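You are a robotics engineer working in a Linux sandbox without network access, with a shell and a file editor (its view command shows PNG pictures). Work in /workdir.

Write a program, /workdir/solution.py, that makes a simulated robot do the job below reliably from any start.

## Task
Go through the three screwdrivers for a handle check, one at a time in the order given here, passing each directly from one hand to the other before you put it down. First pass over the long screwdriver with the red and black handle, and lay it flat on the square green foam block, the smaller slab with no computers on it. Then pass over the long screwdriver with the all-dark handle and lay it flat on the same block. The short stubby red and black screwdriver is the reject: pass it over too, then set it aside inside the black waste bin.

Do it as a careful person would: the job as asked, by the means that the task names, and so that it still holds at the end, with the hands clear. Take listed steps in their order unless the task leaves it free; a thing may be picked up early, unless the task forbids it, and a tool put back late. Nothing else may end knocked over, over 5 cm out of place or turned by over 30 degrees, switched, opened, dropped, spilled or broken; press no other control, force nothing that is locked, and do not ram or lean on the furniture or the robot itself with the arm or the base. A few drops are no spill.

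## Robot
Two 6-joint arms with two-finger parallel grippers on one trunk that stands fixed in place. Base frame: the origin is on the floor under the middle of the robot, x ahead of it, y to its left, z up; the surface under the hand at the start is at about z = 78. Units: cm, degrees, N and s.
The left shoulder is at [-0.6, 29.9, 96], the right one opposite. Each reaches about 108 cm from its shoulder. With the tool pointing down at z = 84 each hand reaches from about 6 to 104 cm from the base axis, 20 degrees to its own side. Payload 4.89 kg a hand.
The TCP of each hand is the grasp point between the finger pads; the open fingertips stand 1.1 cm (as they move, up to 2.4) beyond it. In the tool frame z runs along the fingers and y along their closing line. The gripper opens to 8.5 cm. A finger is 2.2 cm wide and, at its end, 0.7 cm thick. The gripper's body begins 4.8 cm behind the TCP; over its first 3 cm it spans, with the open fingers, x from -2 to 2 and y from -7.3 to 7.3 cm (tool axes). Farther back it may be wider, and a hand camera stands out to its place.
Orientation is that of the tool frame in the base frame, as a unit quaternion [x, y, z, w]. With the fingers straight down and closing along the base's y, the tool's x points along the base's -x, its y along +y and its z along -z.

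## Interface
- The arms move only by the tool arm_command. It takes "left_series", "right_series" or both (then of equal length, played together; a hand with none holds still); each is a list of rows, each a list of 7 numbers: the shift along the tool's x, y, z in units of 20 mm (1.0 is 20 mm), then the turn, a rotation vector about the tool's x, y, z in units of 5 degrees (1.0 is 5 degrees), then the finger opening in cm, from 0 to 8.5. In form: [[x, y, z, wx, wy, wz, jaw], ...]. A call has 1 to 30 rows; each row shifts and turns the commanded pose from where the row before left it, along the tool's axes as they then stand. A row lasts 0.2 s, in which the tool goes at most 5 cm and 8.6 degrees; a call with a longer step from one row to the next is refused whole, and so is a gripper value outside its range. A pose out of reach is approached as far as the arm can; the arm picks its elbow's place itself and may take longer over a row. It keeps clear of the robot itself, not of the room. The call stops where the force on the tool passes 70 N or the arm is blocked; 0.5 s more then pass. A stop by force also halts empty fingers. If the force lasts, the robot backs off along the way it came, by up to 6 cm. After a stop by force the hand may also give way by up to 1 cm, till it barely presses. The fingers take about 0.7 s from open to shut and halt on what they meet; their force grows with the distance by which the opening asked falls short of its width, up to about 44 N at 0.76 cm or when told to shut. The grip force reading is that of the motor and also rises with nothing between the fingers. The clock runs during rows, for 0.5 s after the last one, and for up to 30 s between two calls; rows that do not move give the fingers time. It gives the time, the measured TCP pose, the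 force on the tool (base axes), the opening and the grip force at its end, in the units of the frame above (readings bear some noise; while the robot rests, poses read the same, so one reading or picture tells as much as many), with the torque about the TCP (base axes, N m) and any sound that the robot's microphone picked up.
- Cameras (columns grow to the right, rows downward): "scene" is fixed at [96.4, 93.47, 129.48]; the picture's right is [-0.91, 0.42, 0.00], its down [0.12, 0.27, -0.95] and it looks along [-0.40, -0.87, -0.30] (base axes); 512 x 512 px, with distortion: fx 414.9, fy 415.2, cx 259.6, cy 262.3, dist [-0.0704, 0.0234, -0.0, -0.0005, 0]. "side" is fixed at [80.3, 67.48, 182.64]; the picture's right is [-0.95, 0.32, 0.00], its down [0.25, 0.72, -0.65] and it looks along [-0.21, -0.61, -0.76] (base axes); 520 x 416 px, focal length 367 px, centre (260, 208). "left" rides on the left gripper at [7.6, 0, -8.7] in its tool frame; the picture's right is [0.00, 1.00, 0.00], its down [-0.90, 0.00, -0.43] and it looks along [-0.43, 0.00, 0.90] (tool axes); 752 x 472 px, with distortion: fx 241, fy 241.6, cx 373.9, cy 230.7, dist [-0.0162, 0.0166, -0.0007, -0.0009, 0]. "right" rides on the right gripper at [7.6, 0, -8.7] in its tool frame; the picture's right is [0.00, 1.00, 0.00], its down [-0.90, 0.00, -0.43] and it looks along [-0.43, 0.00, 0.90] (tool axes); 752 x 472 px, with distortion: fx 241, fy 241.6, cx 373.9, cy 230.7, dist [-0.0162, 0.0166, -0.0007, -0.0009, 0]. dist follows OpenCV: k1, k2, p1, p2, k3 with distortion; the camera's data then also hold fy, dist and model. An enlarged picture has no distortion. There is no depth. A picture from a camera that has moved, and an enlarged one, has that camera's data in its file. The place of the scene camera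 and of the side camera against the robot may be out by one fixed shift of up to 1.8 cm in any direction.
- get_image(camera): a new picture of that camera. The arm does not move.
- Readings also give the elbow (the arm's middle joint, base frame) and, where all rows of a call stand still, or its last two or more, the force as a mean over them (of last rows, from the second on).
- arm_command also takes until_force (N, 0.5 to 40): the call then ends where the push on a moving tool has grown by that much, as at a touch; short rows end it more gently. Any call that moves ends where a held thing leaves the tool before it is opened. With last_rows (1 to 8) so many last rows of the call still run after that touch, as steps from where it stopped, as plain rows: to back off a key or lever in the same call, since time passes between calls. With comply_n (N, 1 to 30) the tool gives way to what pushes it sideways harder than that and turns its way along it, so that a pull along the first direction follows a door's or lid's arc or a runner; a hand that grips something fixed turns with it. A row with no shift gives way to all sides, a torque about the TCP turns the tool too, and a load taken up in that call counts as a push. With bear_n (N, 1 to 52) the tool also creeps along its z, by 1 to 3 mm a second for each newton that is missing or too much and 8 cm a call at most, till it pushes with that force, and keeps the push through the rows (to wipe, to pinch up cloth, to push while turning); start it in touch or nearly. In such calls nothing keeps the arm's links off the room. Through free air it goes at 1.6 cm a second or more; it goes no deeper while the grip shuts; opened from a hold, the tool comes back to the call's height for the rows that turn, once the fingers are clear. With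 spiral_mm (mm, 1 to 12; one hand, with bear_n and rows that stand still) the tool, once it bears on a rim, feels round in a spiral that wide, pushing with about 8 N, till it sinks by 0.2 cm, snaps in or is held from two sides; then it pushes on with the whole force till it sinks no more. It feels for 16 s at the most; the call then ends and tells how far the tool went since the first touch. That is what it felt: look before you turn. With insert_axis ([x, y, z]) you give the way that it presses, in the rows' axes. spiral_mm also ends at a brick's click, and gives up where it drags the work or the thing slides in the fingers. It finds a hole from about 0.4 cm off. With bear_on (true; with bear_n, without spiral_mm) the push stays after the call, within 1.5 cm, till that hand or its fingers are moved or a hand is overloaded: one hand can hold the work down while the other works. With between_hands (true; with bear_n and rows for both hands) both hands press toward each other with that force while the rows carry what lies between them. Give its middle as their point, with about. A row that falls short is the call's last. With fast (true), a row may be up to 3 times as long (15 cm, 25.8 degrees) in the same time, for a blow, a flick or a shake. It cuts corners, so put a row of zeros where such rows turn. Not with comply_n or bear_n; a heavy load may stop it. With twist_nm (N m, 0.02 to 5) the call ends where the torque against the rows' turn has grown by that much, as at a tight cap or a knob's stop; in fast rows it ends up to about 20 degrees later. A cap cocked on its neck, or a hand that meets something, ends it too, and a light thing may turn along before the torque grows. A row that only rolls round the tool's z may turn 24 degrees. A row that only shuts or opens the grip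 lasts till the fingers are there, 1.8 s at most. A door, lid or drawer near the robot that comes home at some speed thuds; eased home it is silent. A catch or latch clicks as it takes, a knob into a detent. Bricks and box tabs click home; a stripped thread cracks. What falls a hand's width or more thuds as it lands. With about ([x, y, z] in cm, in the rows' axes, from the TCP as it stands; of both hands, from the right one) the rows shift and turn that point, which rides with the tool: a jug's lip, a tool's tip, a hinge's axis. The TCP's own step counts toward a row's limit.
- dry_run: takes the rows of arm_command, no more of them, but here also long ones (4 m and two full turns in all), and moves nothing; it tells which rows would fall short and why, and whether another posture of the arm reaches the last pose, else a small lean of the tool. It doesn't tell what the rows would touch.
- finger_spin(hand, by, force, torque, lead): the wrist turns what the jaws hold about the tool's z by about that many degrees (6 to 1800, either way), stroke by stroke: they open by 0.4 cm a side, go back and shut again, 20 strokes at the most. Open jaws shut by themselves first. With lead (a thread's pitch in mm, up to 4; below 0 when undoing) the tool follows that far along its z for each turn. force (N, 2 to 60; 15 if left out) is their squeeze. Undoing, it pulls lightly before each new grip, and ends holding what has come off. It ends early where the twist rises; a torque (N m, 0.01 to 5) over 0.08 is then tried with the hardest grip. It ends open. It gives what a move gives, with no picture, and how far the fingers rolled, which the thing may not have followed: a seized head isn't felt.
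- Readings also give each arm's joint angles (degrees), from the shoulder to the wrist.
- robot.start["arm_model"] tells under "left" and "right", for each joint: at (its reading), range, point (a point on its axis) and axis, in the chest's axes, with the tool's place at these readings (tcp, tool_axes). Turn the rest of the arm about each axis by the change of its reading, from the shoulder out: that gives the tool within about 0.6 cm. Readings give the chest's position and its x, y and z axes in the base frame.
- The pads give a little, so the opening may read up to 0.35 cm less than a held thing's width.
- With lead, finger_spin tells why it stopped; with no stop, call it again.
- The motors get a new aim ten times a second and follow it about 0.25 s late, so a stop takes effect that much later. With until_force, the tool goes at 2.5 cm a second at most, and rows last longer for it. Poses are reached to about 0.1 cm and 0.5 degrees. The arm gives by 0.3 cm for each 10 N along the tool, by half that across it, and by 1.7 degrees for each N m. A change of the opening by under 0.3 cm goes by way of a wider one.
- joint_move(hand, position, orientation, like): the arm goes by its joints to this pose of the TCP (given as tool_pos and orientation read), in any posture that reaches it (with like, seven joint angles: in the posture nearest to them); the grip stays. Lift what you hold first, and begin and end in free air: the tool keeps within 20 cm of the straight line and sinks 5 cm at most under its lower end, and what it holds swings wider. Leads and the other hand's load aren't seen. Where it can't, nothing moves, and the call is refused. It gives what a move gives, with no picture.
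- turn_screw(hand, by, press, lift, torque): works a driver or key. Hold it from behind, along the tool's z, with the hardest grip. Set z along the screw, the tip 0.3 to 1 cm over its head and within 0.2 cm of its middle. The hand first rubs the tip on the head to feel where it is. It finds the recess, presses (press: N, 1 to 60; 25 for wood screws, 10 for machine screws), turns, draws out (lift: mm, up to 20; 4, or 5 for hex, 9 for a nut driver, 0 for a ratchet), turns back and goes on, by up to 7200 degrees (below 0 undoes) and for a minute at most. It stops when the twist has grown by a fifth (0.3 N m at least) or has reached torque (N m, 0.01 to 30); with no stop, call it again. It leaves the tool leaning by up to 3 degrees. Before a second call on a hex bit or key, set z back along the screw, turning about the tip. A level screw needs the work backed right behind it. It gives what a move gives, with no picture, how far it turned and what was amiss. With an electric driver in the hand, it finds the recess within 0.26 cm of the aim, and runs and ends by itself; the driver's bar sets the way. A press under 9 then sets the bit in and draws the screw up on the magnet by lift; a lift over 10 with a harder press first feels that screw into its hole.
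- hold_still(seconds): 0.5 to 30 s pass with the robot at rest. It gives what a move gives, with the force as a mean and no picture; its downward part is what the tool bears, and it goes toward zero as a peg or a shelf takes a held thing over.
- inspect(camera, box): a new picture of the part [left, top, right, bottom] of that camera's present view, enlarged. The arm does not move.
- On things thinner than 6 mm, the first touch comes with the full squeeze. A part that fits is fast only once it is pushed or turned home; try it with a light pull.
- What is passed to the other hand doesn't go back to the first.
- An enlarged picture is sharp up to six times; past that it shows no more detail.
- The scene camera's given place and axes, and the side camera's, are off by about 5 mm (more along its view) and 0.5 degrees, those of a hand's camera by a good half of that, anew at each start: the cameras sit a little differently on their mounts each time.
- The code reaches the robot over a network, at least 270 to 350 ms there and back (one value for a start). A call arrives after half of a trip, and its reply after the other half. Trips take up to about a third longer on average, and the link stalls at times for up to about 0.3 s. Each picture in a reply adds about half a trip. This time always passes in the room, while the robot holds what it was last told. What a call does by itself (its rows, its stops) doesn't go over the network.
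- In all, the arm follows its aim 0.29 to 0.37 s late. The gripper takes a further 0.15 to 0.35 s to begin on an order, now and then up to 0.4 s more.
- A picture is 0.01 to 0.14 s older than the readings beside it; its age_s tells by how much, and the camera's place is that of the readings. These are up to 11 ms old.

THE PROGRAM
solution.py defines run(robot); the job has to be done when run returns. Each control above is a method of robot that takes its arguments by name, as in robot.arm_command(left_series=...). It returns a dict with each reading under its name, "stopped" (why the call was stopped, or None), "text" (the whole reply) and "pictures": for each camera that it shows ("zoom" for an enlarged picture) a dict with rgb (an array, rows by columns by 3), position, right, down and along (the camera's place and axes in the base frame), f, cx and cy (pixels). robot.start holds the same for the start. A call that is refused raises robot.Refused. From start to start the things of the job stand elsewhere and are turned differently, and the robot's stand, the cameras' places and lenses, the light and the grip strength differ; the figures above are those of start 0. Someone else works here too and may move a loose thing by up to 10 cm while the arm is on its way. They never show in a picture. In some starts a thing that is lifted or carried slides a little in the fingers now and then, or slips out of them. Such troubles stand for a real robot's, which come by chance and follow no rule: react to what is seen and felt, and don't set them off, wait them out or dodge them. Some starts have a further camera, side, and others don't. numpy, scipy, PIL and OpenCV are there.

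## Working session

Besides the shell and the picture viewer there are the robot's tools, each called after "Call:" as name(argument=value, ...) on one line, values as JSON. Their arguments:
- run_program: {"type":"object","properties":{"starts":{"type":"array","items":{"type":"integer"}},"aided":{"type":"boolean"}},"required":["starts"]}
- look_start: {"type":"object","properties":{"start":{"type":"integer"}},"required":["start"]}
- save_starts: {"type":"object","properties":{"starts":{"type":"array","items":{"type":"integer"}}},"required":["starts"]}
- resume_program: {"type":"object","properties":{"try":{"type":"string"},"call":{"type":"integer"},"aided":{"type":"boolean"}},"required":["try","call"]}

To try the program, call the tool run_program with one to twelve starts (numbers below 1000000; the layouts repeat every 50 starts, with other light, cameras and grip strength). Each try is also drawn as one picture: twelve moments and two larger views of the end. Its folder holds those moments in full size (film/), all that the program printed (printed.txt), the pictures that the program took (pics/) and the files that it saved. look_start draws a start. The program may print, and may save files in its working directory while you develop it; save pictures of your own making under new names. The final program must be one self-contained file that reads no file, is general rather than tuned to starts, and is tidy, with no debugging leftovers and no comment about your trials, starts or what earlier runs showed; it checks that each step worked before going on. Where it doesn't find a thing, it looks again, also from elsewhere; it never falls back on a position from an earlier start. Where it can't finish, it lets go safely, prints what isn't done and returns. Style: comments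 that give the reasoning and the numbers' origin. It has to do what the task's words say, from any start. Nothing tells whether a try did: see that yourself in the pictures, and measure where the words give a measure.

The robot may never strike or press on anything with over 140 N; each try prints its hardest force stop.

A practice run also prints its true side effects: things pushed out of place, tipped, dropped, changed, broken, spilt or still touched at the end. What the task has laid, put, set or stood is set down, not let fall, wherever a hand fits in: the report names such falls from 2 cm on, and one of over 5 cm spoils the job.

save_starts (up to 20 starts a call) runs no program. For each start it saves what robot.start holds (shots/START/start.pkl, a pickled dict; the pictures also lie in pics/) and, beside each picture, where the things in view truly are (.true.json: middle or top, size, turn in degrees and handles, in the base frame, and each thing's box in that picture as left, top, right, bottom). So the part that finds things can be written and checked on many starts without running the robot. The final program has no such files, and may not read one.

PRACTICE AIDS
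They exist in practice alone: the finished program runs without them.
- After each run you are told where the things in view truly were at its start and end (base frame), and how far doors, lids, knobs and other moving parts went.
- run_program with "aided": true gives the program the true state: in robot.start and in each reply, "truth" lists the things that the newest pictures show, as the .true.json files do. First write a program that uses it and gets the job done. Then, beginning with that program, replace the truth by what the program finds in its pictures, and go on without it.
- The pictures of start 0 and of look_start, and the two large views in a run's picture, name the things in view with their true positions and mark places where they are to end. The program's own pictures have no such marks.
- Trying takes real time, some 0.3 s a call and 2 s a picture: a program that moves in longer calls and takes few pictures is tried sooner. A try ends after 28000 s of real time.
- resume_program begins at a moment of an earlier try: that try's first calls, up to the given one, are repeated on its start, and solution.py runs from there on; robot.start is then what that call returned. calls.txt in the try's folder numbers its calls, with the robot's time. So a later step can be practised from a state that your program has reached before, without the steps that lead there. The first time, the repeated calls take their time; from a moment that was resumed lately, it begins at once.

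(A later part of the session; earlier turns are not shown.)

```bash
cd /workdir && cat src/d_vision.py
```

```text
# ---------------------------------------------------------------------------
# Seeing. Only the hand cameras are used: they are always there, and can be
# moved until nothing is in the way. A thing is first searched for in a map of
# the desk, then its shape is fitted to the pixels.
# ---------------------------------------------------------------------------

def soft(x):
    return 0.5 + 0.5 * np.tanh(x / 2)


def log_colours(picture):
    """Brightness, red against green, green against blue. Shade changes mostly the first."""
    r, g, b = np.log(cv2.GaussianBlur(picture["rgb"].astype(np.float32), (0, 0), 0.8) + 6).transpose(2, 0, 1)
    return np.dstack([g, r - g, g - b])


def project(picture, points):
    """Pixels of base-frame points, and whether they are in the picture."""
    x, y, z = np.moveaxis((points - picture["position"]) @ camera_axes(picture), -1, 0)
    x, y = (np.clip(v / np.maximum(z, 0.1), -2, 2) for v in (x, y))
    k1, k2, p1, p2, k3 = picture.get("dist", np.zeros(5))
    rr = x * x + y * y
    gain = 1 + rr * (k1 + rr * (k2 + rr * k3))
    u = picture["cx"] + picture["f"] * (x * gain + 2 * p1 * x * y + p2 * (rr + 2 * x * x))
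    v = picture["cy"] + picture.get("fy", picture["f"]) * (y * gain + 2 * p2 * x * y + p1 * (rr + 2 * y * y))
    height, width = picture["rgb"].shape[:2]
    return np.stack([u, v], -1), (z > 0.1) & (u >= 0) & (u <= width - 1) & (v >= 0) & (v <= height - 1)


def camera_axes(picture):
    return np.c_[picture["right"], picture["down"], picture["along"]]


def wood_colour(picture):
    """The camera's rendering of the desk, most of whose middle is bare."""
    x, y = np.meshgrid(np.arange(50.0, 72.0), np.arange(-30.0, 40.0))
    pixels, seen = project(picture, np.dstack([x, y, np.full_like(x, DESK)]))
    u, v = pixels[seen].astype(int).T
    return np.median(log_colours(picture)[v, u], axis=0)


def hand_boxes(opening):
    """Fingers, their links and the palm as boxes (low, high) in the tool frame, a little oversize."""
    half = opening / 2
    boxes = [((-2.1, -7.4, -9.0), (2.1, 7.4, -5.3))]
    for k in (-1, 1):
        boxes += [((-1.3, k * (half - 0.1), -2.6), (1.3, k * (half + 1.5), fingertip(opening) + 0.2)),
                  ((-2.1, k * (min(half, 3.0) - 0.2), -6.0), (2.1, k * min(7.4, half + 4.5), -1.2))]
    return np.array(boxes)


def past_balls(origin, rays, balls):
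    """For each ray and ball: how far along the ray it comes closest, and the square of that distance."""
    to = balls[:, :3] - origin
    along = np.maximum(rays @ to.T, 0)
    return along, np.maximum(np.sum(to * to, axis=1) - along ** 2, 0)


def past_bin(origin, rays, centre):
    """By how much each ray misses the bin; below 0 where it hits."""
    fall = np.minimum(rays[:, 2], -1e-3)
    rim, foot = ((z - origin[2]) / fall for z in (DESK + BIN_HEIGHT, DESK))
    flat, to = rays[:, :2], centre - origin[:2]
    closest = np.clip(flat @ to / (np.sum(flat * flat, axis=1) + 1e-9), np.maximum(rim, 0), foot)
    miss = []
    for t in (np.maximum(rim, 0), closest, foot):
        radius = np.interp(origin[2] + t * fall, (DESK, DESK + BIN_HEIGHT), (BIN_FOOT, BIN_RIM))
        miss.append(np.linalg.norm(flat * t[:, None] - to, axis=1) - radius)
    return np.min(miss, axis=0)


class View:
    """A picture, with how red, dark and green each pixel is, and what of the robot is in it."""

    def __init__(self, picture, wood, camera, hands):
        """hands: for each hand, its pose, its opening and its arm's balls."""
        self.picture, self.camera, self.hands = picture, camera, hands
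        self.origin = np.array(picture["position"], float)
        # Against wood, (light, a, b) measure about (-0.5, 0.55, -0.2) on the red
        # plastic, (-0.7, -0.08, -0.23) on the grips and (0.25, -0.27, -0.06) on the
        # foam. Wood itself lies along a = b / 2, and gets warmer in deep shade.
        self.tones = (log_colours(picture) - wood).astype(np.float32)
        light, a, b = self.tones.transpose(2, 0, 1)
        tint = a - b / 2
        red = soft((tint - 0.25) / 0.04) * soft((light + 2.0) / 0.1)
        green = soft((-0.13 - tint) / 0.025) * soft((b + 0.2) / 0.03) * soft((0.25 - b) / 0.04) * soft((light + 1.5) / 0.1)
        grey = soft((-0.115 - b + 0.16 * np.maximum(0, -0.6 - light)) / 0.025) * soft((-0.1 - light) / 0.06)
        dark = np.maximum(grey, soft((-1.7 - light) / 0.1)) * (1 - red) * (1 - green)
        self.colours = np.dstack([red, dark, green]).astype(np.float32)

    def blocked(self, rays, bin_xy):
        """How far each ray goes before it meets the robot or the bin; infinite if it doesn't."""
        free = np.full(len(rays), np.inf)
        if bin_xy is not None:
            free[past_bin(self.origin, rays, bin_xy) < 0.8] = np.linalg.norm(bin_xy - self.origin[:2]) + BIN_RIM
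        for hand, (pose, opening, balls) in self.hands.items():
            local = rays @ pose.R + 1e-9
            for box in hand_boxes(opening):
                t = (box - (self.origin - pose.p) @ pose.R)[:, None] / local
                enter, leave = np.maximum(t.min(axis=0).max(axis=1), 0), t.max(axis=0).min(axis=1)
                free = np.minimum(free, np.where(enter < leave, enter, np.inf))
            if hand != self.camera:
                along, squared = past_balls(self.origin, rays, balls[6:])
                free = np.minimum(free, np.where(squared < (balls[6:, 3] + 0.3) ** 2, along, np.inf).min(axis=1))
        return free

    def on_level(self, x, y, z, bin_xy):
        """The colours on a grid of points at height z, and how well each point is seen."""
        points = np.dstack([x, y, np.full_like(x, z)])
        pixels, seen = project(self.picture, points)
        rays = (points - self.origin)[seen]
        distance = np.linalg.norm(rays, axis=1)
        weight = np.zeros(x.shape)
        weight[seen] = np.isinf(self.blocked(rays / distance[:, None], bin_xy)) * (rays[:, 2] / distance) ** 4
        return cv2.remap(self.colours, pixels.astype(np.float32), None, cv2.INTER_LINEAR), weight

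    def around(self, balls, bin_xy, count=3000):
        """About count pixels on some balls, or None if they are out of view."""
        corners = balls[:, None, :3] + balls[:, None, 3:] * np.vstack([np.eye(3), -np.eye(3)])
        height, width = self.colours.shape[:2]
        pixels = project(self.picture, corners.reshape(-1, 3))[0]
        low, high = np.maximum(pixels.min(axis=0), 0), np.minimum(pixels.max(axis=0), (width - 1, height - 1))
        if np.any(high - low < 2):
            return None
        stride = max(0.5, np.sqrt(np.prod(high - low) / count))
        grid = np.dstack(np.meshgrid(*(np.arange(a, b, stride) for a, b in zip(low, high)))).astype(np.float32)
        colours = cv2.remap(cv2.GaussianBlur(self.colours, (0, 0), stride / 2), grid, None, cv2.INTER_LINEAR)
        p = self.picture
        lens = np.array([[p["f"], 0, p["cx"]], [0, p.get("fy", p["f"]), p["cy"]], [0, 0, 1]], float)
        flat = cv2.undistortPoints(grid.reshape(-1, 1, 2), lens, np.array(p.get("dist", np.zeros(5)), float))[:, 0]
        rays = np.c_[flat, np.ones(len(flat))] @ camera_axes(p).T
        rays /= np.linalg.norm(rays, axis=1)[:, None]
        along, squared = past_balls(self.origin, rays, balls)
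        depth = along[np.arange(len(rays)), np.argmin(squared, axis=1)]
        # The robot and the bin are as dark as a grip, so dark tells nothing even in front of them.
        free = self.blocked(rays, bin_xy)
        trust = np.c_[free > depth - 0.5, np.isinf(free), np.isinf(free)]
        keep = np.any(squared < balls[:, 3] ** 2, axis=1) & trust[:, 0]
        if keep.sum() < 30:
            return None
        pitch = np.median(depth[keep]) / p["f"]
        return Patch(self.origin, rays[keep], colours.reshape(-1, 3)[keep], trust[keep],
                     0.6 * max(stride, 1.0) * pitch, (stride * pitch) ** 2)


# blur: how soft an edge looks (cm); area: what one ray stands for (cm^2)
Patch = namedtuple("Patch", "origin rays colours trust blur area")
Fit = namedtuple("Fit", "found match cover")


def fit_shape(views, shape, guess, spread, bin_xy, reach):
    """Least-squares fit of a shape's parameters to the pixels, from a guess that is good to about spread.

    shape.balls bounds the shape, shape.observed picks the colours that count and
    shape.paint gives those that it would show. The first round looks reach cm
    beyond the guess with soft edges, the second close round the result with
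    sharp ones. match is the overlap of painted and seen colour over their
    union; cover is the overlap over the painted alone, so shadows don't lower it.
    """
    guess, spread = np.array(guess, float), np.array(spread, float)
    steps = np.zeros(len(guess))
    for margin, least_blur in ((reach + 0.8, reach / 6), (0.8, 0.0)):
        balls = shape.balls(guess + spread * steps) + [0, 0, 0, margin]
        patches = [patch for patch in (view.around(balls, bin_xy) for view in views) if patch]
        if not patches:
            return Fit(guess, 0.0, 0.0)
        observed = [shape.observed(patch) for patch in patches]

        def painted(steps):
            for patch, (colours, trust) in zip(patches, observed):
                paint = shape.paint(guess + spread * steps, patch.origin, patch.rays, max(least_blur, patch.blur))
                yield paint * trust, colours * trust, patch.area

        def misfit(steps):
            # A step of one spread costs as much as a wrong square of 4 mm.
            return np.concatenate([0.4 * steps] + [(a - b).ravel() * np.sqrt(area) for a, b, area in painted(steps)])

        steps = least_squares(misfit, steps, ftol=1e-3, max_nfev=25).x
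    both, either, shown = sum(area * np.array([np.minimum(a, b).sum(), np.maximum(a, b).sum(), a.sum()])
                              for a, b, area in painted(steps)) + 1e-9
    return Fit(guess + spread * steps, both / (either + 1e-3), both / (shown + 1e-3))


class HandleShape:
    """A screwdriver's handle, moved from a given line: along it, aside, up, in yaw and in rise, about the point s.

    It is painted as a row of balls in a space stretched along its axis, which
    keeps its blunt ends blunt.
    """
    STRETCH = 2.6

    def __init__(self, driver, line, s, aside):
        self.driver, self.line, self.s, self.aside = driver, line, s, aside
        end = driver.profile[-1][0]
        self.along = np.linspace(0.45, end - 0.45, int(end / 0.36))
        outline = np.linspace(0, end, 100)
        apart = self.STRETCH * (self.along[:, None] - outline)
        self.radius = np.minimum(np.hypot(apart, radius_at(driver, outline)).min(axis=1),
                                 self.STRETCH * np.minimum(self.along, end - self.along))

    def moved(self, p):
        up = np.cross(self.line.axis, self.aside)
        axis = np.c_[self.line.axis, self.aside, up] @ heading(p[3], p[4])
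        return Line(point_on(self.line, self.s + p[0]) + p[1] * self.aside + p[2] * up - self.s * axis, axis)

    def balls(self, p):
        return np.c_[point_on(self.moved(p), self.along), self.radius][::2]

    def observed(self, patch):
        return patch.colours[:, :2], patch.trust[:, :2]

    def paint(self, p, origin, rays, blur):
        line = self.moved(p)
        stretch = np.eye(3) + (self.STRETCH - 1) * np.outer(line.axis, line.axis)
        origin, rays = (origin - line.butt) @ stretch, rays @ stretch
        rays = rays / np.linalg.norm(rays, axis=1)[:, None]
        along, squared = past_balls(origin, rays, np.outer(self.STRETCH * self.along, line.axis))
        miss = np.sqrt(squared) - self.radius
        depth = along - np.sqrt(np.maximum(self.radius ** 2 - squared, 0))
        first = depth[np.arange(len(rays)), np.argmin(depth + 50 * np.maximum(miss, 0), axis=1)]
        red = redness(self.driver, (origin @ line.axis + first * (rays @ line.axis)) / self.STRETCH, blur)
        return soft(-miss.min(axis=1) / blur)[:, None] * np.c_[red, 1 - red]


def redness(driver, s, blur):
    """1 where the handle is red: at both ends, if at all."""
    if driver.grip is None:
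        return np.zeros_like(s)
    return soft((driver.grip[0] - s) / blur) + soft((s - driver.grip[1]) / blur)


class FoamShape:
    """The block at (x, y, yaw). What lies on it hides it, so red and dark pixels don't count."""

    def balls(self, p):
        corners = itertools.product((-5.5, 0, 5.5), (-4.1, 0, 4.1))
        return np.array([[*(p[:2] + a * heading(p[2])[:2] + b * heading(p[2] + 90)[:2]), DESK + 1.2, 4.9]
                         for a, b in corners])

    def observed(self, patch):
        red, dark, green = patch.colours.T
        return green, patch.trust[:, 2] * np.clip(1 - red - dark, 0, 1)

    def paint(self, p, origin, rays, blur):
        axes, miss = np.c_[heading(p[2]), heading(p[2] + 90)][:2], []
        for z in DESK + FOAM_SIZE[2] * np.array([0, 0.5, 1]):
            hit = origin[:2] + rays[:, :2] * ((z - origin[2]) / np.minimum(rays[:, 2:], -1e-3))
            miss.append(np.max(np.abs((hit - p[:2]) @ axes) - np.array(FOAM_SIZE[:2]) / 2, axis=1))
        return soft(-np.min(miss, axis=0) / blur)


class BinShape:
    """The bin at (x, y): dark inside and out."""

    def balls(self, p):
        return np.array([[*p, DESK + z, BIN_RIM + 2.5] for z in (5, 10, 15, 20, 24)])

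    def observed(self, patch):
        return patch.colours[:, 1], patch.trust[:, 1]

    def paint(self, p, origin, rays, blur):
        return soft(-past_bin(origin, rays, p) / blur)


CELL = 0.4
MAP_X, MAP_Y = np.meshgrid(np.arange(28.0, 104.0, CELL), np.arange(-66.0, 64.0, CELL))   # all that a hand can reach


def desk_map(views, z, bin_xy):
    """Red, dark and green on the level z, mostly from the view that looks down on each place most steeply."""
    levels = [view.on_level(MAP_X, MAP_Y, z, bin_xy) for view in views]
    total = sum(weight for _, weight in levels) + 1e-6
    return (sum(colours * weight[..., None] for colours, weight in levels) / total[..., None]).astype(np.float32)


def best_places(maps, stencil, size, yaws, count):
    """Where a stencil fits the maps best, as (score, xy, yaw); stencil(along, across) gives one weight per map."""
    x, y = np.meshgrid(*[np.arange(-int(size / CELL), int(size / CELL) + 1) * CELL] * 2)
    scores = []
    for yaw in yaws:
        c, s, _ = heading(yaw)
        scores.append(sum(cv2.filter2D(layer, -1, weights.astype(np.float32), borderType=cv2.BORDER_CONSTANT)
                          for layer, weights in zip(maps, stencil(c * x + s * y, c * y - s * x))))
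    best, turn = np.max(scores, axis=0), np.argmax(scores, axis=0)
    places = []
    for _ in range(count):
        at = np.unravel_index(np.argmax(best), best.shape)
        places.append((best[at], np.array([MAP_X[at], MAP_Y[at]]), yaws[turn[at]]))
        best[np.hypot(MAP_X - MAP_X[at], MAP_Y - MAP_Y[at]) < 5] = -1
    return places


def handle_places(colours, driver, foam):
    """Likely places of a handle's middle: its own colours within its outline, and neither round it.

    Nor may there be green round it, except the block's: the larger slab has dark and red things on it.
    """
    end = driver.profile[-1][0]

    def stencil(along, across):
        s = along + end / 2
        outside = np.maximum(np.abs(across) - radius_at(driver, np.clip(s, 1.0, end - 0.5)), np.abs(along) - end / 2)
        inside, ring = outside < 0, (outside > 0.8) & (outside < 2.0)
        ring = ring / ring.sum()
        if driver.grip is None:
            return -1.0 * inside / inside.sum() - ring, inside / inside.sum() - 1.5 * ring, -ring
        red, dark = inside * redness(driver, s, 0.2), inside * (1 - redness(driver, s, 0.2))
        red, dark = red / red.sum(), dark / dark.sum()
        return red / 2 - dark / 4 - ring, dark / 2 - red / 4 - ring, -ring

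    slab = colours[..., 2] * (over_block(foam, np.dstack([MAP_X, MAP_Y])) < -4)
    return best_places([colours[..., 0], colours[..., 1], slab], stencil, end / 2 + 3, range(0, 360, 12), 4)


def foam_places(colours):
    """Likely places of the block: green within its outline and not round it, which rules out the larger slab."""
    def stencil(along, across):
        outside = np.maximum(np.abs(along) - FOAM_SIZE[0] / 2, np.abs(across) - FOAM_SIZE[1] / 2)
        inside, ring = outside < 0, (outside > 1.5) & (outside < 4.0)
        return [inside / inside.sum() - 2.0 * ring / ring.sum()]

    return best_places([colours[..., 2]], stencil, 16, range(0, 180, 10), 2)


def bin_place(views):
    """The rough place of the bin: where its outline would be dark within and not round about."""
    patches = [view.around(np.array([[66.0, 0.0, DESK, 80.0]]), None) for view in views]

    def score(xy):
        miss = np.concatenate([past_bin(patch.origin, patch.rays, xy) for patch in patches])
        inside, ring = trust & (miss < 0), trust & (miss > 1.5) & (miss < 5)
        return dark[inside].sum() / (inside.sum() + 20) - dark[ring].sum() / (ring.sum() + 20)

    dark = np.concatenate([patch.colours[:, 1] for patch in patches])
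    trust = np.concatenate([patch.trust[:, 1] & (patch.rays[:, 2] < -0.1) for patch in patches])
    return max(np.c_[MAP_X[::8, ::8].ravel(), MAP_Y[::8, ::8].ravel()], key=score)


def fit_lying(views, driver, line, bin_xy, reach, level=True):
    """A lying screwdriver's line, refined; unless level, its height and slope are in doubt too."""
    shape = HandleShape(driver, line, driver.profile[-1][0] / 2, unit(np.cross(UP, line.axis)))
    fit = fit_shape(views, shape, np.zeros(5), (3, 3, 0.01, 30, 0.1) if level else (3, 3, 1.5, 30, 12), bin_xy, reach)
    return fit._replace(found=shape.moved(fit.found))


def fit_block(views, xy, yaw, bin_xy):
    fit = fit_shape(views, FoamShape(), (*xy, yaw), (5, 5, 30), bin_xy, 2.5)
    return fit._replace(found=Foam(fit.found[:2], fit.found[2]))


def still_there(view, driver, line, bin_xy):
    """Whether a handle shows where it is expected.

    From close by the view is flat and the hand's shadow deep, so the outline is held to its place.
    """
    shape = HandleShape(driver, line, driver.profile[-1][0] / 2, unit(np.cross(UP, line.axis)))
    fit = fit_shape([view], shape, np.zeros(5), (0.05, 0.05, 0.05, 0.5, 0.1), bin_xy, 0.5)
    return fit.cover > 0.7 and fit.match > 0.55      # 1.2 cm to one side, they fall to about 0.6 and 0.45


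def fit_held(views, driver, pose, hold):
    """The hold as it is seen. Between flat pads a thing can only slide and pitch in their plane."""
    shape = HandleShape(driver, in_base(pose, hold), held_at(hold), pose.R[:, 1])
    fit = fit_shape(views, shape, np.zeros(5), (1.5, 0.3, 0.8, 2, 10), None, 1.2)
    return fit._replace(found=between_pads(in_tool(pose, shape.moved(fit.found))))


def shaft_shows(view, driver, line):
    """How clearly a thin line runs where the shaft would: steel mirrors the wood, but has a glint and dark edges."""
    s = np.linspace(driver.profile[-1][0] + 0.6, driver.length - 0.6, 24)
    across = unit(np.cross(line.axis, point_on(line, s[12]) - view.origin))
    points = point_on(line, s)[:, None] + np.multiply.outer(np.arange(-1.4, 1.45, 0.1), across)
    pixels, seen = project(view.picture, points)
    tones = cv2.remap(view.tones, pixels.astype(np.float32), None, cv2.INTER_LINEAR) * [1, 3, 3]
    # Each point against the nearer in colour of those 5 mm to either side, so that a plain edge doesn't count.
    odd = np.minimum(*(np.linalg.norm(tones[:, 5:-5] - side, axis=2) for side in (tones[:, :-10], tones[:, 10:])))
    odd = cv2.dilate(odd * seen[:, 5:-5], np.ones((1, 5)))
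    return np.max(np.mean(np.minimum(odd, 0.6), axis=0))


def red_in_bin(view, bin_xy):
    """The area (cm^2) of the bin's floor that is redder than the rest; it is too dark there for the usual colours."""
    x, y = np.meshgrid(*[np.arange(-BIN_FOOT, BIN_FOOT, 0.2)] * 2)
    pixels, seen = project(view.picture, np.dstack([x + bin_xy[0], y + bin_xy[1], np.full_like(x, BIN_FLOOR + 1.7)]))
    warmth = cv2.remap(view.tones, pixels.astype(np.float32), None, cv2.INTER_LINEAR)[..., 1]
    warmth = warmth[seen & (np.hypot(x, y) < BIN_FOOT - 0.5)]
    return np.sum(warmth > np.median(warmth) + 0.3) * 0.2 ** 2
```

```bash
cd /workdir && cat src/d_hands.py src/e_job.py
```

```text
# ---------------------------------------------------------------------------
# Moving the hands
# ---------------------------------------------------------------------------

class Trouble(Exception):
    """A step didn't work; the job goes on from what can then be seen."""


class Hands:
    """Turns poses into rows for arm_command, and keeps the newest readings and what each hand holds."""

    def __init__(self, robot):
        self.robot = robot
        self.readings = robot.start
        self.jaw = {"left": OPEN, "right": OPEN}
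        self.load = {"left": None, "right": None}       # (driver, hold)

    def pose(self, hand):
        return Pose(np.array(self.readings[hand + "_tool_pos"], float),
                    Rotation.from_quat(self.readings[hand + "_orientation"]).as_matrix())

    def width(self, hand):
        return self.readings[hand + "_width"]

    def holder(self):
        return next((hand for hand in OTHER if self.load[hand] is not None), None)

    def arm(self, hand):
        """That arm as balls; only the hand, if the arm stands outside the model's range."""
        pose = self.pose(hand)
        balls = arm_balls(hand, pose, self.width(hand))
        if balls is None:
            balls = hand_balls(self.width(hand))
            balls[:, :3] = pose.p + balls[:, :3] @ pose.R.T
        return balls

    def obstacle(self, hand):
        """That arm and its load, for the other to keep off."""
        if self.load[hand] is None:
            return self.arm(hand)
        driver, hold = self.load[hand]
        return np.vstack([self.arm(hand), driver_balls(driver, in_base(self.pose(hand), hold))])

    def command(self, hand, rows, **options):
        rows = [[float(v) for v in row] + [float(self.jaw[hand])] for row in rows]
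        self.readings = self.robot.arm_command(**{hand + "_series": rows}, **options)
        return self.readings["stopped"]

    def set_jaw(self, hand, opening):
        self.jaw[hand] = min(opening, OPEN)
        self.command(hand, [[0] * 6] * 3)
        return self.width(hand)

    def check_grip(self):
        """Fingers that were told to shut read 0 unless there is something between them."""
        for hand in OTHER:
            if self.load[hand] is not None and self.width(hand) < 0.15:
                self.load[hand] = None
                raise Trouble("it slipped out of the %s hand" % hand)

    def grasp(self, hand, driver, grasp, force):
        """Feel the way in and shut the fingers; keep them shut only if they stop at about the screwdriver's width."""
        self.straight(hand, grasp.pose, 0.5, until_force=force)
        if not self.arrived(hand, grasp.pose, 0.8):
            raise Trouble("the %s hand met something" % hand)
        before = self.jaw[hand]
        thickness = 2 * np.max(radius_at(driver, held_at(grasp.hold) + np.array([-0.8, 0.8])))
        if abs(self.set_jaw(hand, 0.0) - thickness) > max(0.3, 0.25 * thickness):
            self.set_jaw(hand, before)
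            raise Trouble("the %s hand didn't get hold of it" % hand)
        self.load[hand] = (driver, grasp.hold)

    def let_go(self, hand, opening):
        self.load[hand] = None
        self.set_jaw(hand, opening)
        self.check_grip()

    def withdraw(self):
        """Draw empty hands back from whatever they are at on the desk."""
        for hand in OTHER:
            now = self.pose(hand)
            short = DESK + TALLEST + 1.0 - lowest_fingertip(now, self.width(hand))
            if self.load[hand] is None and short > 0:
                clear = backed(now, CLEAR)
                self.follow(hand, [now, clear, raised(clear, max(0, short - CLEAR / 2))], 1.5)

    def park(self, hand, place, bin_xy):
        """Go to a station; there, empty fingers open, out of the camera's way."""
        self.travel(hand, station(hand, place), bin_xy)
        if self.load[hand] is None and self.jaw[hand] < OPEN:
            self.set_jaw(hand, OPEN)

    def follow(self, hand, poses, step=3.0, **options):
        """Go along closely spaced poses, step cm a row and easing in and out. Returns why it stopped early, or None."""
        points = np.array([pose.p for pose in poses])
        turns = Rotation.from_matrix([pose.R for pose in poses])
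        # Rows needed between neighbours; a row may turn 8.6 degrees.
        needed = np.maximum(np.linalg.norm(np.diff(points, axis=0), axis=1) / step,
                            np.degrees((turns[:-1].inv() * turns[1:]).magnitude()) / 7.5)
        clock = np.r_[0, np.cumsum(needed + 1e-6)]
        between = Slerp(clock, turns)
        calls = np.linspace(0, clock[-1], 1 + int(np.ceil(clock[-1] / 26)))
        for begin, end in zip(calls, calls[1:]):
            count = int(np.ceil(end - begin)) + 3
            pace = np.minimum(3, np.minimum(np.arange(count, 0, -1), np.arange(1, count + 1)))
            times = np.clip(begin + (end - begin) * np.cumsum(pace) / pace.sum(), 0, clock[-1])
            rows, (p, R) = [], self.pose(hand)
            for t, next_R in zip(times, between(times).as_matrix()):
                next_p = np.array([np.interp(t, clock, points[:, k]) for k in range(3)])
                rows.append([*(R.T @ (next_p - p) / 2), *(Rotation.from_matrix(R.T @ next_R).as_rotvec(degrees=True) / 5)])
                p, R = next_p, next_R
            stopped = self.command(hand, rows, **options)
            if stopped and self.holder() is not None:
                self.command(hand, [[0] * 6] * 3)        # time for emptied fingers to shut
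            self.check_grip()
            if stopped:
                return stopped
        return None

    def straight(self, hand, goal, step=2.0, **options):
        return self.follow(hand, [self.pose(hand), goal], step, **options)

    def arrived(self, hand, goal, within=0.6):
        now = self.pose(hand)
        return (np.linalg.norm(now.p - goal.p) < within
                and Rotation.from_matrix(now.R.T @ goal.R).magnitude() < np.radians(3))

    def travel(self, hand, goal, bin_xy):
        """Through free air to a pose, round the bin and the other arm."""
        for _ in range(3):
            if self.arrived(hand, goal, 0.4):
                return
            legs = plan_route(hand, self.pose(hand), goal, max(self.jaw[hand], self.width(hand)), bin_xy,
                              self.load[hand], self.obstacle(OTHER[hand]))
            if legs is None:
                raise Trouble("no clear way for the %s arm" % hand)
            for leg in legs:
                if self.follow(hand, leg, 3.0 if self.load[hand] else 4.0):
                    break
        if not self.arrived(hand, goal, 1.0):
            raise Trouble("the %s arm didn't get where it was sent" % hand)


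class Eyes:
    """Takes the hand cameras' pictures."""

    def __init__(self, robot, hands):
        self.robot, self.hands = robot, hands
        self.wood = {}

    def view(self, camera, picture):
        if camera not in self.wood:      # the first picture overlooks the desk, and the exposure is fixed
            self.wood[camera] = wood_colour(picture)
        hands = {hand: (self.hands.pose(hand), self.hands.width(hand), self.hands.arm(hand)) for hand in OTHER}
        return View(picture, self.wood[camera], camera, hands)

    def look(self, *cameras):
        return [self.view(camera, self.robot.get_image(camera=camera)["pictures"][camera]) for camera in cameras]

    def enlarge(self, view, point, half):
        """An enlarged picture of what lies within half cm of a point; the hand must not have moved since view."""
        pixel = project(view.picture, point)[0]
        half = half * view.picture["f"] / ((point - view.origin) @ view.picture["along"])
        last = np.array(view.colours.shape[1::-1]) - 1
        box = [int(v) for corner in (pixel - half, pixel + half) for v in np.clip(corner, 0, last)]
        return self.view(view.camera, self.robot.inspect(camera=view.camera, box=box)["pictures"]["zoom"])


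# ---------------------------------------------------------------------------
# The job
# ---------------------------------------------------------------------------

ATTEMPTS = 12         # for each screwdriver
LEAST_MATCH = 0.55    # a shape fitted to the right thing overlaps it by 0.65 to 0.9


def turn_between(foam, other):
    return (other.yaw - foam.yaw + 90) % 180 - 90


def has_moved(foam, other):
    """Two looks at a block that stays differ by up to 1.5 cm and 4 degrees."""
    return np.linalg.norm(other.xy - foam.xy) > 2.0 or abs(turn_between(foam, other)) > 8


class Job:
    def __init__(self, robot):
        self.hands = Hands(robot)
        self.eyes = Eyes(robot, self.hands)
        self.bin = self.foam = None
        self.lines = {}                  # where each screwdriver was last seen lying
        self.passed, self.laid = set(), set()
        self.second = None               # the grip planned for the taking hand
        self.crowded = []                # points at which a grasp has failed
        self.mishaps = (Trouble, robot.Refused)

    def see_to(self, driver):
        """Do whatever is still to be done for one screwdriver. True once it is seen in its place."""
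        setbacks = 0                     # since it was picked up
        for _ in range(ATTEMPTS):
            try:
                self.hands.withdraw()
                if self.hands.holder() is None:
                    if driver is STUBBY and driver in self.passed and self.shows_in_bin():
                        return True
                    self.find(driver)
                    if driver in self.laid and lies_on(self.foam, driver, self.lines[driver]):
                        return True
                    self.laid.discard(driver)
                    self.pick(driver)
                    setbacks = 0
                elif setbacks < 3:
                    self.survey(OUTLOOKS[0])
                else:                    # it won't work with this hold, so begin again with a fresh one
                    self.set_down()
                    continue
                if driver not in self.passed:
                    self.pass_over(driver)
                if driver is STUBBY:
                    self.put_in_bin()
                else:
                    self.lay(driver)
            except self.mishaps as trouble:
                print("%s: %s" % (driver.name, trouble))
                setbacks += 1
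        return False

    # -- Looking ------------------------------------------------------------

    def locate_bin(self, views):
        fit = fit_shape(views, BinShape(), bin_place(views), (10, 10), None, 5.0)
        if fit.match < 0.75:             # a true fit gives 0.87 or more
            raise Trouble("the bin isn't to be seen")
        self.bin = fit.found

    def locate_block(self, views):
        _, xy, yaw = foam_places(desk_map(views, DESK + FOAM_SIZE[2], self.bin))[0]
        fit = max((fit_block(views, xy, yaw + turn, self.bin) for turn in (0, 90)), key=lambda fit: fit.match)
        if fit.match < 0.7:              # a true fit gives 0.8 or more
            raise Trouble("the foam block isn't to be seen")
        before, self.foam = self.foam, fit.found
        if before is not None and has_moved(before, self.foam):      # what lies on it has gone along
            turn = turn_between(before, self.foam)
            for driver in self.laid.intersection(self.lines):
                butt, axis = self.lines[driver]
                butt = np.append(self.foam.xy, 0) + turned(butt - np.append(before.xy, 0), UP, turn)
                self.lines[driver] = Line(butt, turned(axis, UP, turn))

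    def survey(self, outlook):
        """Look over the desk with both hands, and note where the bin and the block are."""
        for hand in OTHER:
            self.hands.park(hand, outlook, self.bin)
        views = self.eyes.look(*OTHER)
        self.locate_bin(views)
        self.locate_block(views)
        return views

    def examine(self, views, driver, xy, yaw):
        """Enlarge a likely place and fit the screwdriver there, either way round. Gives the evidence and the line."""
        end, surface = driver.profile[-1][0], surface_at(self.foam, xy)
        lines = [resting(driver, end / 2, xy, yaw + turn, surface) for turn in (0, 180)]
        x, y, z = point_on(lines[0], np.linspace(-1, end + 1, 12)).T[:, None]
        view, weight = max(((view, view.on_level(x, y, z, self.bin)[1]) for view in views),
                           key=lambda seen: (np.mean(seen[1] > 0), np.mean(seen[1])))
        if not np.any(weight):
            return 0.0, None
        view = self.eyes.enlarge(view, point_on(lines[0], end / 2), 17.0)
        results = []
        for line in lines:
            fit = fit_lying([view], driver, line, self.bin, 1.5)
            if may_lean(self.foam, driver, fit.found):
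                fit = fit_lying([view, *views], driver, fit.found, self.bin, 1.5, level=False)
            shaft = min(shaft_shows(view, driver, fit.found), 0.45)
            results.append((fit.match * np.mean(weight > 0) + shaft / 2, fit.found))
        return max(results, key=lambda result: result[0])

    def find(self, driver):
        """Search the desk for a screwdriver, from other outlooks too if need be.

        The right one gives an evidence of about 1.05, and anything else less than 0.8.
        """
        most, trouble = 0.8, Trouble("it isn't to be seen")
        self.lines.pop(driver, None)
        for outlook in OUTLOOKS:
            try:
                views = self.survey(outlook)
            except Trouble as problem:
                trouble = problem
                continue
            colours = desk_map(views, surface_at(self.foam, np.dstack([MAP_X, MAP_Y])) + 1.6, self.bin)
            others = self.neighbours(driver)
            for _, xy, yaw in handle_places(colours, driver, self.foam):
                if others is not None and np.min(np.linalg.norm(others[:, :2] - xy, axis=1) - others[:, 3]) < 0.5:
                    continue
                evidence, line = self.examine(views, driver, xy, yaw)
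                if evidence > most:
                    most, self.lines[driver] = evidence, line
                if most > 0.92:
                    return
        if driver not in self.lines:
            raise trouble

    def seen_again(self, hand, driver, within):
        """The lying screwdriver as a hand sees it from above, provided that it is within so many cm of where it was."""
        line = self.lines[driver]
        fit = fit_lying(self.eyes.look(hand), driver, line, self.bin, 1.5, not may_lean(self.foam, driver, line))
        s = np.array([0.2, 0.7]) * driver.profile[-1][0]
        if fit.match < LEAST_MATCH or np.max(np.linalg.norm(point_on(fit.found, s) - point_on(line, s), axis=1)) > within:
            raise Trouble("it isn't where it was seen")
        return fit.found

    def check_hold(self, hand, s):
        """Look at a held screwdriver with both cameras, and correct the hold if its point s is clearly off."""
        driver, hold = self.hands.load[hand]
        fit = fit_held(self.eyes.look(*OTHER), driver, self.hands.pose(hand), hold)
        points = np.array([held_at(hold), s])
        off = np.linalg.norm(point_on(fit.found, points) - point_on(hold, points), axis=1)
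        if fit.match > LEAST_MATCH and np.max(off) > 0.9:
            self.hands.load[hand] = (driver, fit.found)
        return self.hands.load[hand][1]

    def shows_in_bin(self):
        hand = OTHER[STUBBY.giver]
        self.hands.travel(hand, self.way_into_bin(placing_hold(STUBBY, BY_THE_SHAFT))[0], self.bin)
        return red_in_bin(*self.eyes.look(hand), self.bin) > 2.0      # its two red bands cover 7 to 12 cm^2

    # -- Doing --------------------------------------------------------------

    def neighbours(self, driver):
        """The other screwdrivers on the block as balls, or None."""
        balls = [driver_balls(other, self.lines[other]) for other in self.laid - {driver} if other in self.lines]
        return np.vstack(balls) if balls else None

    def plan_placing(self, driver, hold):
        """Cost and plan of the last step, for the hand that the screwdriver is passed to."""
        hand = OTHER[driver.giver]
        if driver is STUBBY:
            return plan_binning(hand, driver, hold, self.bin)
        return plan_laying(hand, driver, hold, self.foam, self.bin, self.neighbours(driver))

    def go_over(self, hand, driver):
        """Choose a grasp with which the rest can be done, and bring the hand over it, just wide enough open."""
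        line = self.lines[driver]
        picking = functools.lru_cache(None)(lambda grip: plan_pick(hand, driver, line, grip, self.bin))
        placing = functools.lru_cache(None)(lambda grip: self.plan_placing(driver, placing_hold(driver, grip))[0])

        def work_out(first, second):
            cost, grasp = picking(first)
            return (cost + placing(second) if grasp else np.inf), (grasp, second)

        def failures(grip):
            return sum(np.linalg.norm(point_on(line, grip.s) - point) < 2.0 for point in self.crowded)

        grasp, self.second = cheapest([(cost + 30 * failures(first), functools.partial(work_out, first, second))
                                       for cost, first, second in grip_choices(driver, driver in self.passed)
                                       ])[1] or (None, None)
        if grasp is None:
            raise Trouble("the %s hand can't get at it" % hand)
        self.hands.set_jaw(hand, wide_for(driver, held_at(grasp.hold)))
        self.hands.travel(hand, hovering(grasp.pose), self.bin)
        return grasp

    def pick(self, driver):
        """Pick it up; once it has been passed, only with the hand that it was passed to."""
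        hands, hand = self.hands, OTHER[driver.giver] if driver in self.passed else driver.giver
        hands.park(OTHER[hand], ASIDE, self.bin)
        self.go_over(hand, driver)
        self.lines[driver] = self.seen_again(hand, driver, 3.0)
        grasp = self.go_over(hand, driver)
        # It may be moved at any time, so look again before the fingers go round it; if in doubt, from above.
        hands.straight(hand, backed(grasp.pose, CLEAR))
        if not still_there(*self.eyes.look(hand), driver, self.lines[driver], self.bin):
            hands.straight(hand, hovering(grasp.pose))
            self.seen_again(hand, driver, 1.0)
            hands.straight(hand, backed(grasp.pose, CLEAR))
        try:
            hands.grasp(hand, driver, grasp, 8)
        except Trouble:
            self.crowded.append(point_on(self.lines[driver], held_at(grasp.hold)))
            raise
        # The bin widens upwards, so lift along its wall.
        up = UP + (BIN_RIM - BIN_FOOT) / BIN_HEIGHT * heading(yaw_of(grasp.pose.p[:2] - self.bin))
        hands.straight(hand, Pose(grasp.pose.p + (TALLEST + 3.0) * up, grasp.pose.R))

    def pass_over(self, driver):
        hands, giver, taker = self.hands, driver.giver, OTHER[driver.giver]
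        first = hands.load[giver][1]
        second = placing_hold(driver, self.second)
        poses = plan_pass(giver, driver, first, second, self.lines[driver], self.foam, self.bin)
        if poses is None:
            raise Trouble("there is no room to pass it")
        hands.travel(giver, poses.giver, self.bin)
        hands.travel(taker, backed(poses.taker, STAND_OFF), self.bin)
        goal, s = poses.taker, held_at(second)
        seen = self.check_hold(giver, s)
        if seen is not first:            # it has slid: follow it, but keep the hands as far apart as planned
            if driver is not STUBBY:
                s = max(1.3, s + held_at(seen) - held_at(first))
            line = in_base(poses.giver, seen)
            goal = Pose(goal.p + point_on(line, s) - point_on(in_base(goal, second), held_at(second)), goal.R)
            second = between_pads(in_tool(goal, line))
        hands.set_jaw(taker, max(3.0, wide_for(driver, s)))
        try:
            hands.straight(taker, backed(goal, CLEAR))
            hands.grasp(taker, driver, Grasp(goal, second), 6)
        except Trouble:
            hands.straight(taker, backed(goal, STAND_OFF))
            raise
        self.passed.add(driver)
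        try:
            hands.let_go(giver, wide_for(driver, held_at(seen)) + 0.6)
        finally:
            hands.straight(giver, backed(poses.giver, STAND_OFF))
        hands.set_jaw(giver, OPEN)
        self.check_hold(taker, 0.0)
        hands.park(giver, OUTLOOKS[0], self.bin)

    def lay(self, driver):
        hands, hand = self.hands, OTHER[driver.giver]
        hold, foam = hands.load[hand][1], self.foam
        pose = self.plan_placing(driver, hold)[1]
        if pose is None:
            raise Trouble("no place on the block is within reach")
        hands.travel(hand, raised(pose, OVER_FOAM), self.bin)
        # The arm hides much of the block now; if in doubt, look from above.
        fit = fit_block(self.eyes.look(*OTHER), *foam, self.bin)
        if fit.match < 0.7 or has_moved(foam, fit.found):
            self.survey(OUTLOOKS[0])
            if has_moved(foam, self.foam):
                raise Trouble("the block has been moved")
            hands.travel(hand, raised(pose, OVER_FOAM), self.bin)
        # Should it have pitched in the fingers, the first, firmer push levels it on the foam.
        hands.straight(hand, raised(pose, 1.2), 0.5, until_force=10)
        if not hands.straight(hand, raised(pose, -1.5), 0.15, until_force=5):
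            hands.straight(hand, raised(pose, OVER_FOAM))
            raise Trouble("the block wasn't felt under it")
        hands.let_go(hand, wide_for(driver, held_at(hold)) - 0.4)
        self.laid.add(driver)

    def way_into_bin(self, hold):
        poses = self.plan_placing(STUBBY, hold)[1]
        if poses is None:
            raise Trouble("the bin is out of reach")
        return poses

    def put_in_bin(self):
        hands, hand = self.hands, OTHER[STUBBY.giver]
        hold = hands.load[hand][1]
        for _ in range(3):               # straight from above, the bin's place is seen best
            hands.travel(hand, self.way_into_bin(hold)[0], self.bin)
            before = self.bin
            self.locate_bin(self.eyes.look(hand))
            if np.linalg.norm(self.bin - before) < 2.0:
                break
        poses = self.way_into_bin(hold)
        hands.travel(hand, poses[0], self.bin)
        try:
            if hands.follow(hand, poses[:-1], 0.5, until_force=8):
                raise Trouble("the hand met the bin")
            hands.straight(hand, poses[-1], 0.2, until_force=4)
            hands.let_go(hand, max(3.0, wide_for(STUBBY, held_at(hold))))
        finally:
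            now = hands.pose(hand)
            hands.follow(hand, [now] + [pose for pose in poses[::-1] if pose.p[2] > now.p[2]], 1.5)
        hands.set_jaw(hand, OPEN)

    def set_down(self):
        """Lower what is held onto the desk, and let go."""
        hands, hand = self.hands, self.hands.holder()
        driver, hold = hands.load[hand]
        pose = plan_setting_down(hand, driver, hold, self.lines[driver], self.foam, self.bin)
        try:
            hands.park(OTHER[hand], ASIDE, self.bin)
            if pose is not None:
                hands.travel(hand, raised(pose, HOVER), self.bin)
        finally:
            if hands.load[hand] is not None:
                now = hands.pose(hand)
                hands.straight(hand, raised(now, DESK - now.p[2]), 0.4, until_force=5)
                hands.let_go(hand, wide_for(driver, held_at(hold)))

    def finish(self):
        """Leave nothing in the hands, and the hands clear of everything."""
        steps = [self.set_down] if self.hands.holder() is not None else []
        steps += [self.hands.withdraw] + [functools.partial(self.hands.park, hand, OUTLOOKS[0], self.bin) for hand in OTHER]
        for step in steps:
            try:
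                step()
            except self.mishaps as trouble:
                print(trouble)


def run(robot):
    job = Job(robot)
    steps = [RED, DARK, STUBBY, RED, DARK]       # the long ones once more, in case they were disturbed
    while steps and job.see_to(steps[0]):
        steps.pop(0)
    job.finish()
    if steps:
        print("Not done: " + ", ".join(driver.name for driver in dict.fromkeys(steps)) + ".")
    else:
        print("All three were passed over; the long ones lie on the block, the stubby is in the bin.")
```

```bash
cd /workdir && cat src/spy.py src/inject.py dev/t_hole.py dev/t_hole2.py dev/events.sh; ls dev runs | head -150
```

```text
import json, time, builtins, pickle, traceback
_out=open('out.txt','w')
def print(*a): builtins.print(*a,file=_out,flush=True)
KEY={RED.name:'flat',DARK.name:'cross',STUBBY.name:'stubby'}
np.set_printoptions(precision=2,suppress=True,linewidth=200)
class Spy:
    def __init__(s,robot): s.r=robot; s.start=robot.start; s.Refused=robot.Refused; s.last=robot.start; s.T={}; s.log=[]; s.tag=''; s.n=0; s.trace=[]; s.note(robot.start)
    def note(s,r):
        for o in r.get('truth') or []:
            k=o['name'].split()[0]
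            if o['name'] in ('foam block','waste bin') or o['name'].endswith(' screwdriver'):
                job=getattr(s,'_job',None) if '_job' in s.__dict__ else None
                held=job and job.hands.holder() and KEY[job.hands.load[job.hands.holder()][0].name]==k
                if k in s.T and not held and np.linalg.norm(np.subtract(o['centre'],s.T[k]['centre']))>1.0: print('   ~ moved',s.n,s.tag,k,s.T[k]['centre'],s.T[k]['yaw'],'->',o['centre'],o['yaw'],o['tilt'])
                s.T[k]=o
    def __getattr__(s,n):
        def f(**kw):
            r=getattr(s.r,n)(**kw); s.n+=1
            if r.get('pictures'):
                s.note(r)
                pic=dict(list(r['pictures'].values())[0])
                s.log.append(dict(tag=s.tag,n=s.n,call=n,kw=kw,pic=pic,truth=r.get('truth'),T=dict(s.T),load=[(h,KEY[l[0].name],tuple(l[1])) for h,l in s._job.hands.load.items() if l],readings={k:v for k,v in s.last.items() if k not in ('pictures','text','truth')}))
            else:
                s.last=r
                s.note(r); s.trace.append(dict(n=s.n,tag=s.tag,T=dict(s.T),seen=[o['name'] for o in r.get('truth') or []],load=[(h,KEY[l[0].name],tuple(l[1])) for h,l in s._job.hands.load.items() if l],readings={k:v for k,v in r.items() if k not in ('pictures','text','truth')}))
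                if r['stopped']: print('   !',s.n,r['clock'],s.tag,r['stopped'][:70],r['left_width'],r['right_width'],r['left_tool_pos'],r['right_tool_pos'])
            return r
        return f
def _true(spy,d):
    o=spy.T.get(KEY[d.name])
    if o is None: return None
    c=np.array(o['centre']); h=np.array(o['handles'][0])
    if o['tilt']==0 and c[2]<82.2 and (c[2]<79.7 or c[2]>81.9): return resting(d,d.length/2,c[:2],o['yaw'],DESK if c[2]<80.5 else DESK+2.5)
    a=unit(c-h); a=heading(o['yaw'],np.degrees(np.arcsin(a[2])))
    side=unit(np.cross(a,UP)); a=turned(a,side,-d.slope*np.cos(np.radians(o['tilt'])))
    return Line(h-a*(d.length/2-np.linalg.norm(c-h)),a)
def _err(a,b,s=3):
    if b is None: return ''
    d=point_on(a,s)-point_on(b,s); return np.array([d@b.axis,d@unit(np.cross(UP,b.axis)),d[2],(yaw_of(a.axis)-yaw_of(b.axis)+180)%360-180,np.degrees(np.arcsin(a.axis[2])-np.arcsin(b.axis[2]))]).round(1)
_run=run
def run(robot):
    spy=Spy(robot); G=globals(); last={}
    def wrap(owner,name,after=None,tag=False):
        f=owner[name] if isinstance(owner,dict) else getattr(owner,name)
        def g(*a,**k):
            old=spy.tag
            if tag: spy.tag=(old+'/' if old else '')+name+''.join(' '+KEY[x.name] for x in a if isinstance(x,Driver) and not old)
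            try:
                r=f(*a,**k)
                if after: after(r,*a,**k)
                return r
            finally: spy.tag=old
        owner.__setitem__(name,g) if isinstance(owner,dict) else setattr(owner,name,g)
    wrap(Job,'__init__',lambda r,job,rb: spy.__dict__.update(_job=job))
    wrap(G,'fit_lying',lambda r,v,d,*a,**k: print('    fit',spy.n,spy.tag,'m%.2f'%r.match,'c%.2f'%r.cover,_err(r.found,_true(spy,d))) if 'examine' not in spy.tag else last.setdefault('m',[]).append(round(r.match,2)))
    wrap(G,'still_there',lambda r,*a: r or print('doubt',spy.n,spy.tag))
    wrap(G,'fit_block',lambda r,*a: 'survey' in spy.tag or print('    block',spy.n,'m%.2f'%r.match,r.found.xy-spy._job.foam.xy,'%.1f'%(r.found.yaw-spy._job.foam.yaw)))
    wrap(G,'shaft_shows',lambda r,*a: last.setdefault('s',[]).append(round(float(r),2)))
    wrap(Job,'examine',lambda r,job,v,d,*a: print('    cand',spy.n,KEY[d.name],'e%.2f'%r[0],*last.pop('m',[]),'sh',*last.pop('s',[]),r[1] and _err(r[1],_true(spy,d))),True)
    wrap(G,'fit_held',lambda r,v,d,P,hold: print('    held',spy.n,spy.tag,'m%.2f'%r.match,'fit',_err(in_base(P,r.found),_true(spy,d),held_at(hold)),'plan',_err(in_base(P,hold),_true(spy,d),held_at(hold))))
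    wrap(Job,'locate_bin',lambda r,job,v: print('    bin',spy.n,job.bin-np.array(spy.T['waste']['centre'][:2]) if 'waste' in spy.T else job.bin))
    wrap(Job,'locate_block',lambda r,job,v: print('    foam',spy.n,spy.tag,*((job.foam.xy-np.array(spy.T['foam']['centre'][:2]),'%.1f'%((job.foam.yaw-spy.T['foam']['yaw']-76.7+90)%180-90)) if 'foam' in spy.T else job.foam)))
    wrap(Hands,'grasp',lambda r,H,h,d,g,f: print('    took',spy.n,h,H.width(h),'s %.1f'%held_at(g.hold),'axis',g.hold.axis))
    wrap(Hands,'let_go',lambda r,H,h,o: print('    letgo',spy.n,h,H.pose(h).p))
    for n in('find','pick','pass_over','lay','put_in_bin','shows_in_bin','finish','set_down','seen_again','check_hold','survey'): wrap(Job,n,None,True)
    try: _run(spy)
    except Exception: print(traceback.format_exc()); raise
    finally:
        print('end',spy.last['clock'],{k:(o['centre'],o['yaw'],o['tilt']) for k,o in spy.T.items()})
        pickle.dump(spy.log,open('log.pkl','wb')); pickle.dump(spy.trace,open('trace.pkl','wb'))

# dev only: let a carried screwdriver fall at a random point, to exercise the recovery
_rng=np.random.default_rng(int(time.time()*1000)%2**31); _plan={}; _cmd=Hands.command
for _d in (RED,DARK,STUBBY):
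    _ph=int(_rng.random()<0.45); _plan[_d,_ph]=_rng.uniform(6,32) if not _ph else _rng.uniform(3,16 if _d is not STUBBY else 36)
def _command(H,hand,rows,**o):
    L=H.load[hand]
    if L is None or H.load[OTHER[hand]] is not None or o: return _cmd(H,hand,rows,**o)
    key=(L[0],int(hand!=L[0].giver))
    if key not in _plan: return _cmd(H,hand,rows,**o)
    for i,row in enumerate(rows):
        _plan[key]-=2*np.linalg.norm(row[:3])
        if _plan[key]<0:
            del _plan[key]; w=H.width(hand)
            R=[[float(v) for v in r]+[0.0 if k<i-1 else w+0.7] for k,r in enumerate(list(rows[:i+2])+[[0]*6]*2)][:30]
            H.readings=H.robot.arm_command(**{hand+'_series':R}); at=in_base(H.pose(hand),L[1])
            _cmd(H,hand,[[0]*6]*3); print('DROP',KEY[key[0].name],key[1],point_on(at,4).round(1),'yaw %.0f'%yaw_of(at.axis)); return 'dropped'
    return _cmd(H,hand,rows,**o)
Hands.command=_command
from vis import *
from PIL import Image
S=[]
for run in sorted(glob.glob('/workdir/runs/01[024]_*')):
    L=log(run); W=woods(L)
    for l in L:
        if l['tag'].endswith('seen_again') and 'stubby' not in l['tag']:
            k='flat' if 'flat' in l['tag'] else 'cross'; d=DRV[k]; v=view(l,W); t=true_line(l,k)
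            f=fit_lying([v],d,t,None,1.5)
            if f.match>0.55: S.append((run[-11:],k,l['T'][k]['tilt'],f.found._asdict(),l['pic']))
pickle.dump(S,open('/tmp/holes.pkl','wb')); print(len(S))
from vis import *
from PIL import Image
S=pickle.load(open('/tmp/holes.pkl','rb')); ims=[]
for run,k,tilt,line,pic in sorted(S,key=lambda s:(s[1],s[2]==0,s[2])):
    d=DRV[k]; line=Line(**line); side=unit(np.cross(UP,line.axis)); up=np.cross(line.axis,side)
    s=np.arange(-0.2,3.2,0.04); a=np.radians(np.arange(-90,91,1.5))
    P=point_on(line,s)[:,None]+radius_at(d,np.maximum(s,0))[:,None,None]*(np.outer(np.cos(a),up)+np.outer(np.sin(a),side))
    px=project(pic,P)[0].astype(np.float32); im=cv2.remap(pic['rgb'],px,None,cv2.INTER_LINEAR).astype(float)
    im=(im*(130/np.median(im[15:,20:-20,0]))).clip(0,255).astype(np.uint8); ims.append(label(im,'%s %d'%(run[-2:],tilt)))
while len(ims)%12: ims.append(ims[0]*0)
Image.fromarray(np.vstack([np.hstack(ims[i:i+12]) for i in range(0,len(ims),12)])).save('m.png')
#!/bin/bash
for f in "$@"; do echo "$(basename $f): $(grep -v '^    \|^end\|^All three\|the force on the tool changed\|~ moved.*put_in_bin stubby\|held thing left' $f/out.txt | sed 's/; the comm.*\[\(.*\)\] \[\(.*\)/ [\1] [\2/; s/stopped in row//; s/long red and black screwdriver/RED/; s/long dark screwdriver/DARK/; s/stubby screwdriver/STUBBY/; s/it slipped out of the/slip/; s/ *~ moved \([0-9]*\) .* \(flat\|cross\|stubby\|foam\|waste\) \[.*->/ ~\1 \2/' | cut -c1-130 | tr '\n' '|')"; done
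dev:
data.py
events.sh
fake.py
fake2.py
geo.py
m.png
m2.png
mf.py
mont.py
replay.py
show.py
summ.py
t_33.py
t_along.py
t_bin.py
t_cand.py
t_cls.py
t_col.py
t_foam.py
t_h3.py
t_held.py
t_hold2.py
t_hole.py
t_hole2.py
t_hover.py
t_inbin.py
t_kin.py
t_lay.py
t_plan.py
t_prof.py
t_route.py
t_start.py
t_still.py
t_survey.py
t_trace.py
t_x.py
t_zoom.py
truth.py
vis.py

runs:
003_start0
004_start0
005_start0
006_start0
006_start3
007_start0
007_start1
007_start2
007_start3
007_start4
007_start5
008_start10
008_start11
008_start12
008_start13
008_start14
008_start15
008_start23
008_start33
008_start6
008_start7
008_start8
008_start9
009_start16
009_start17
009_start18
009_start19
009_start2
009_start6
010_start20
010_start21
010_start22
010_start24
010_start25
010_start26
010_start27
010_start28
010_start29
010_start30
010_start31
010_start32
011_start21
011_start32
011_start33
011_start34
011_start35
011_start36
011_start37
011_start38
011_start39
011_start51
011_start54
011_start73
012_start133
012_start33
012_start50
012_start52
012_start53
012_start55
012_start56
012_start83
013_start50
013_start51
013_start52
013_start53
014_start50
014_start54
014_start56
014_start59
014_start60
014_start61
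014_start62
014_start63
014_start64
014_start65
014_start73
014_start83
```

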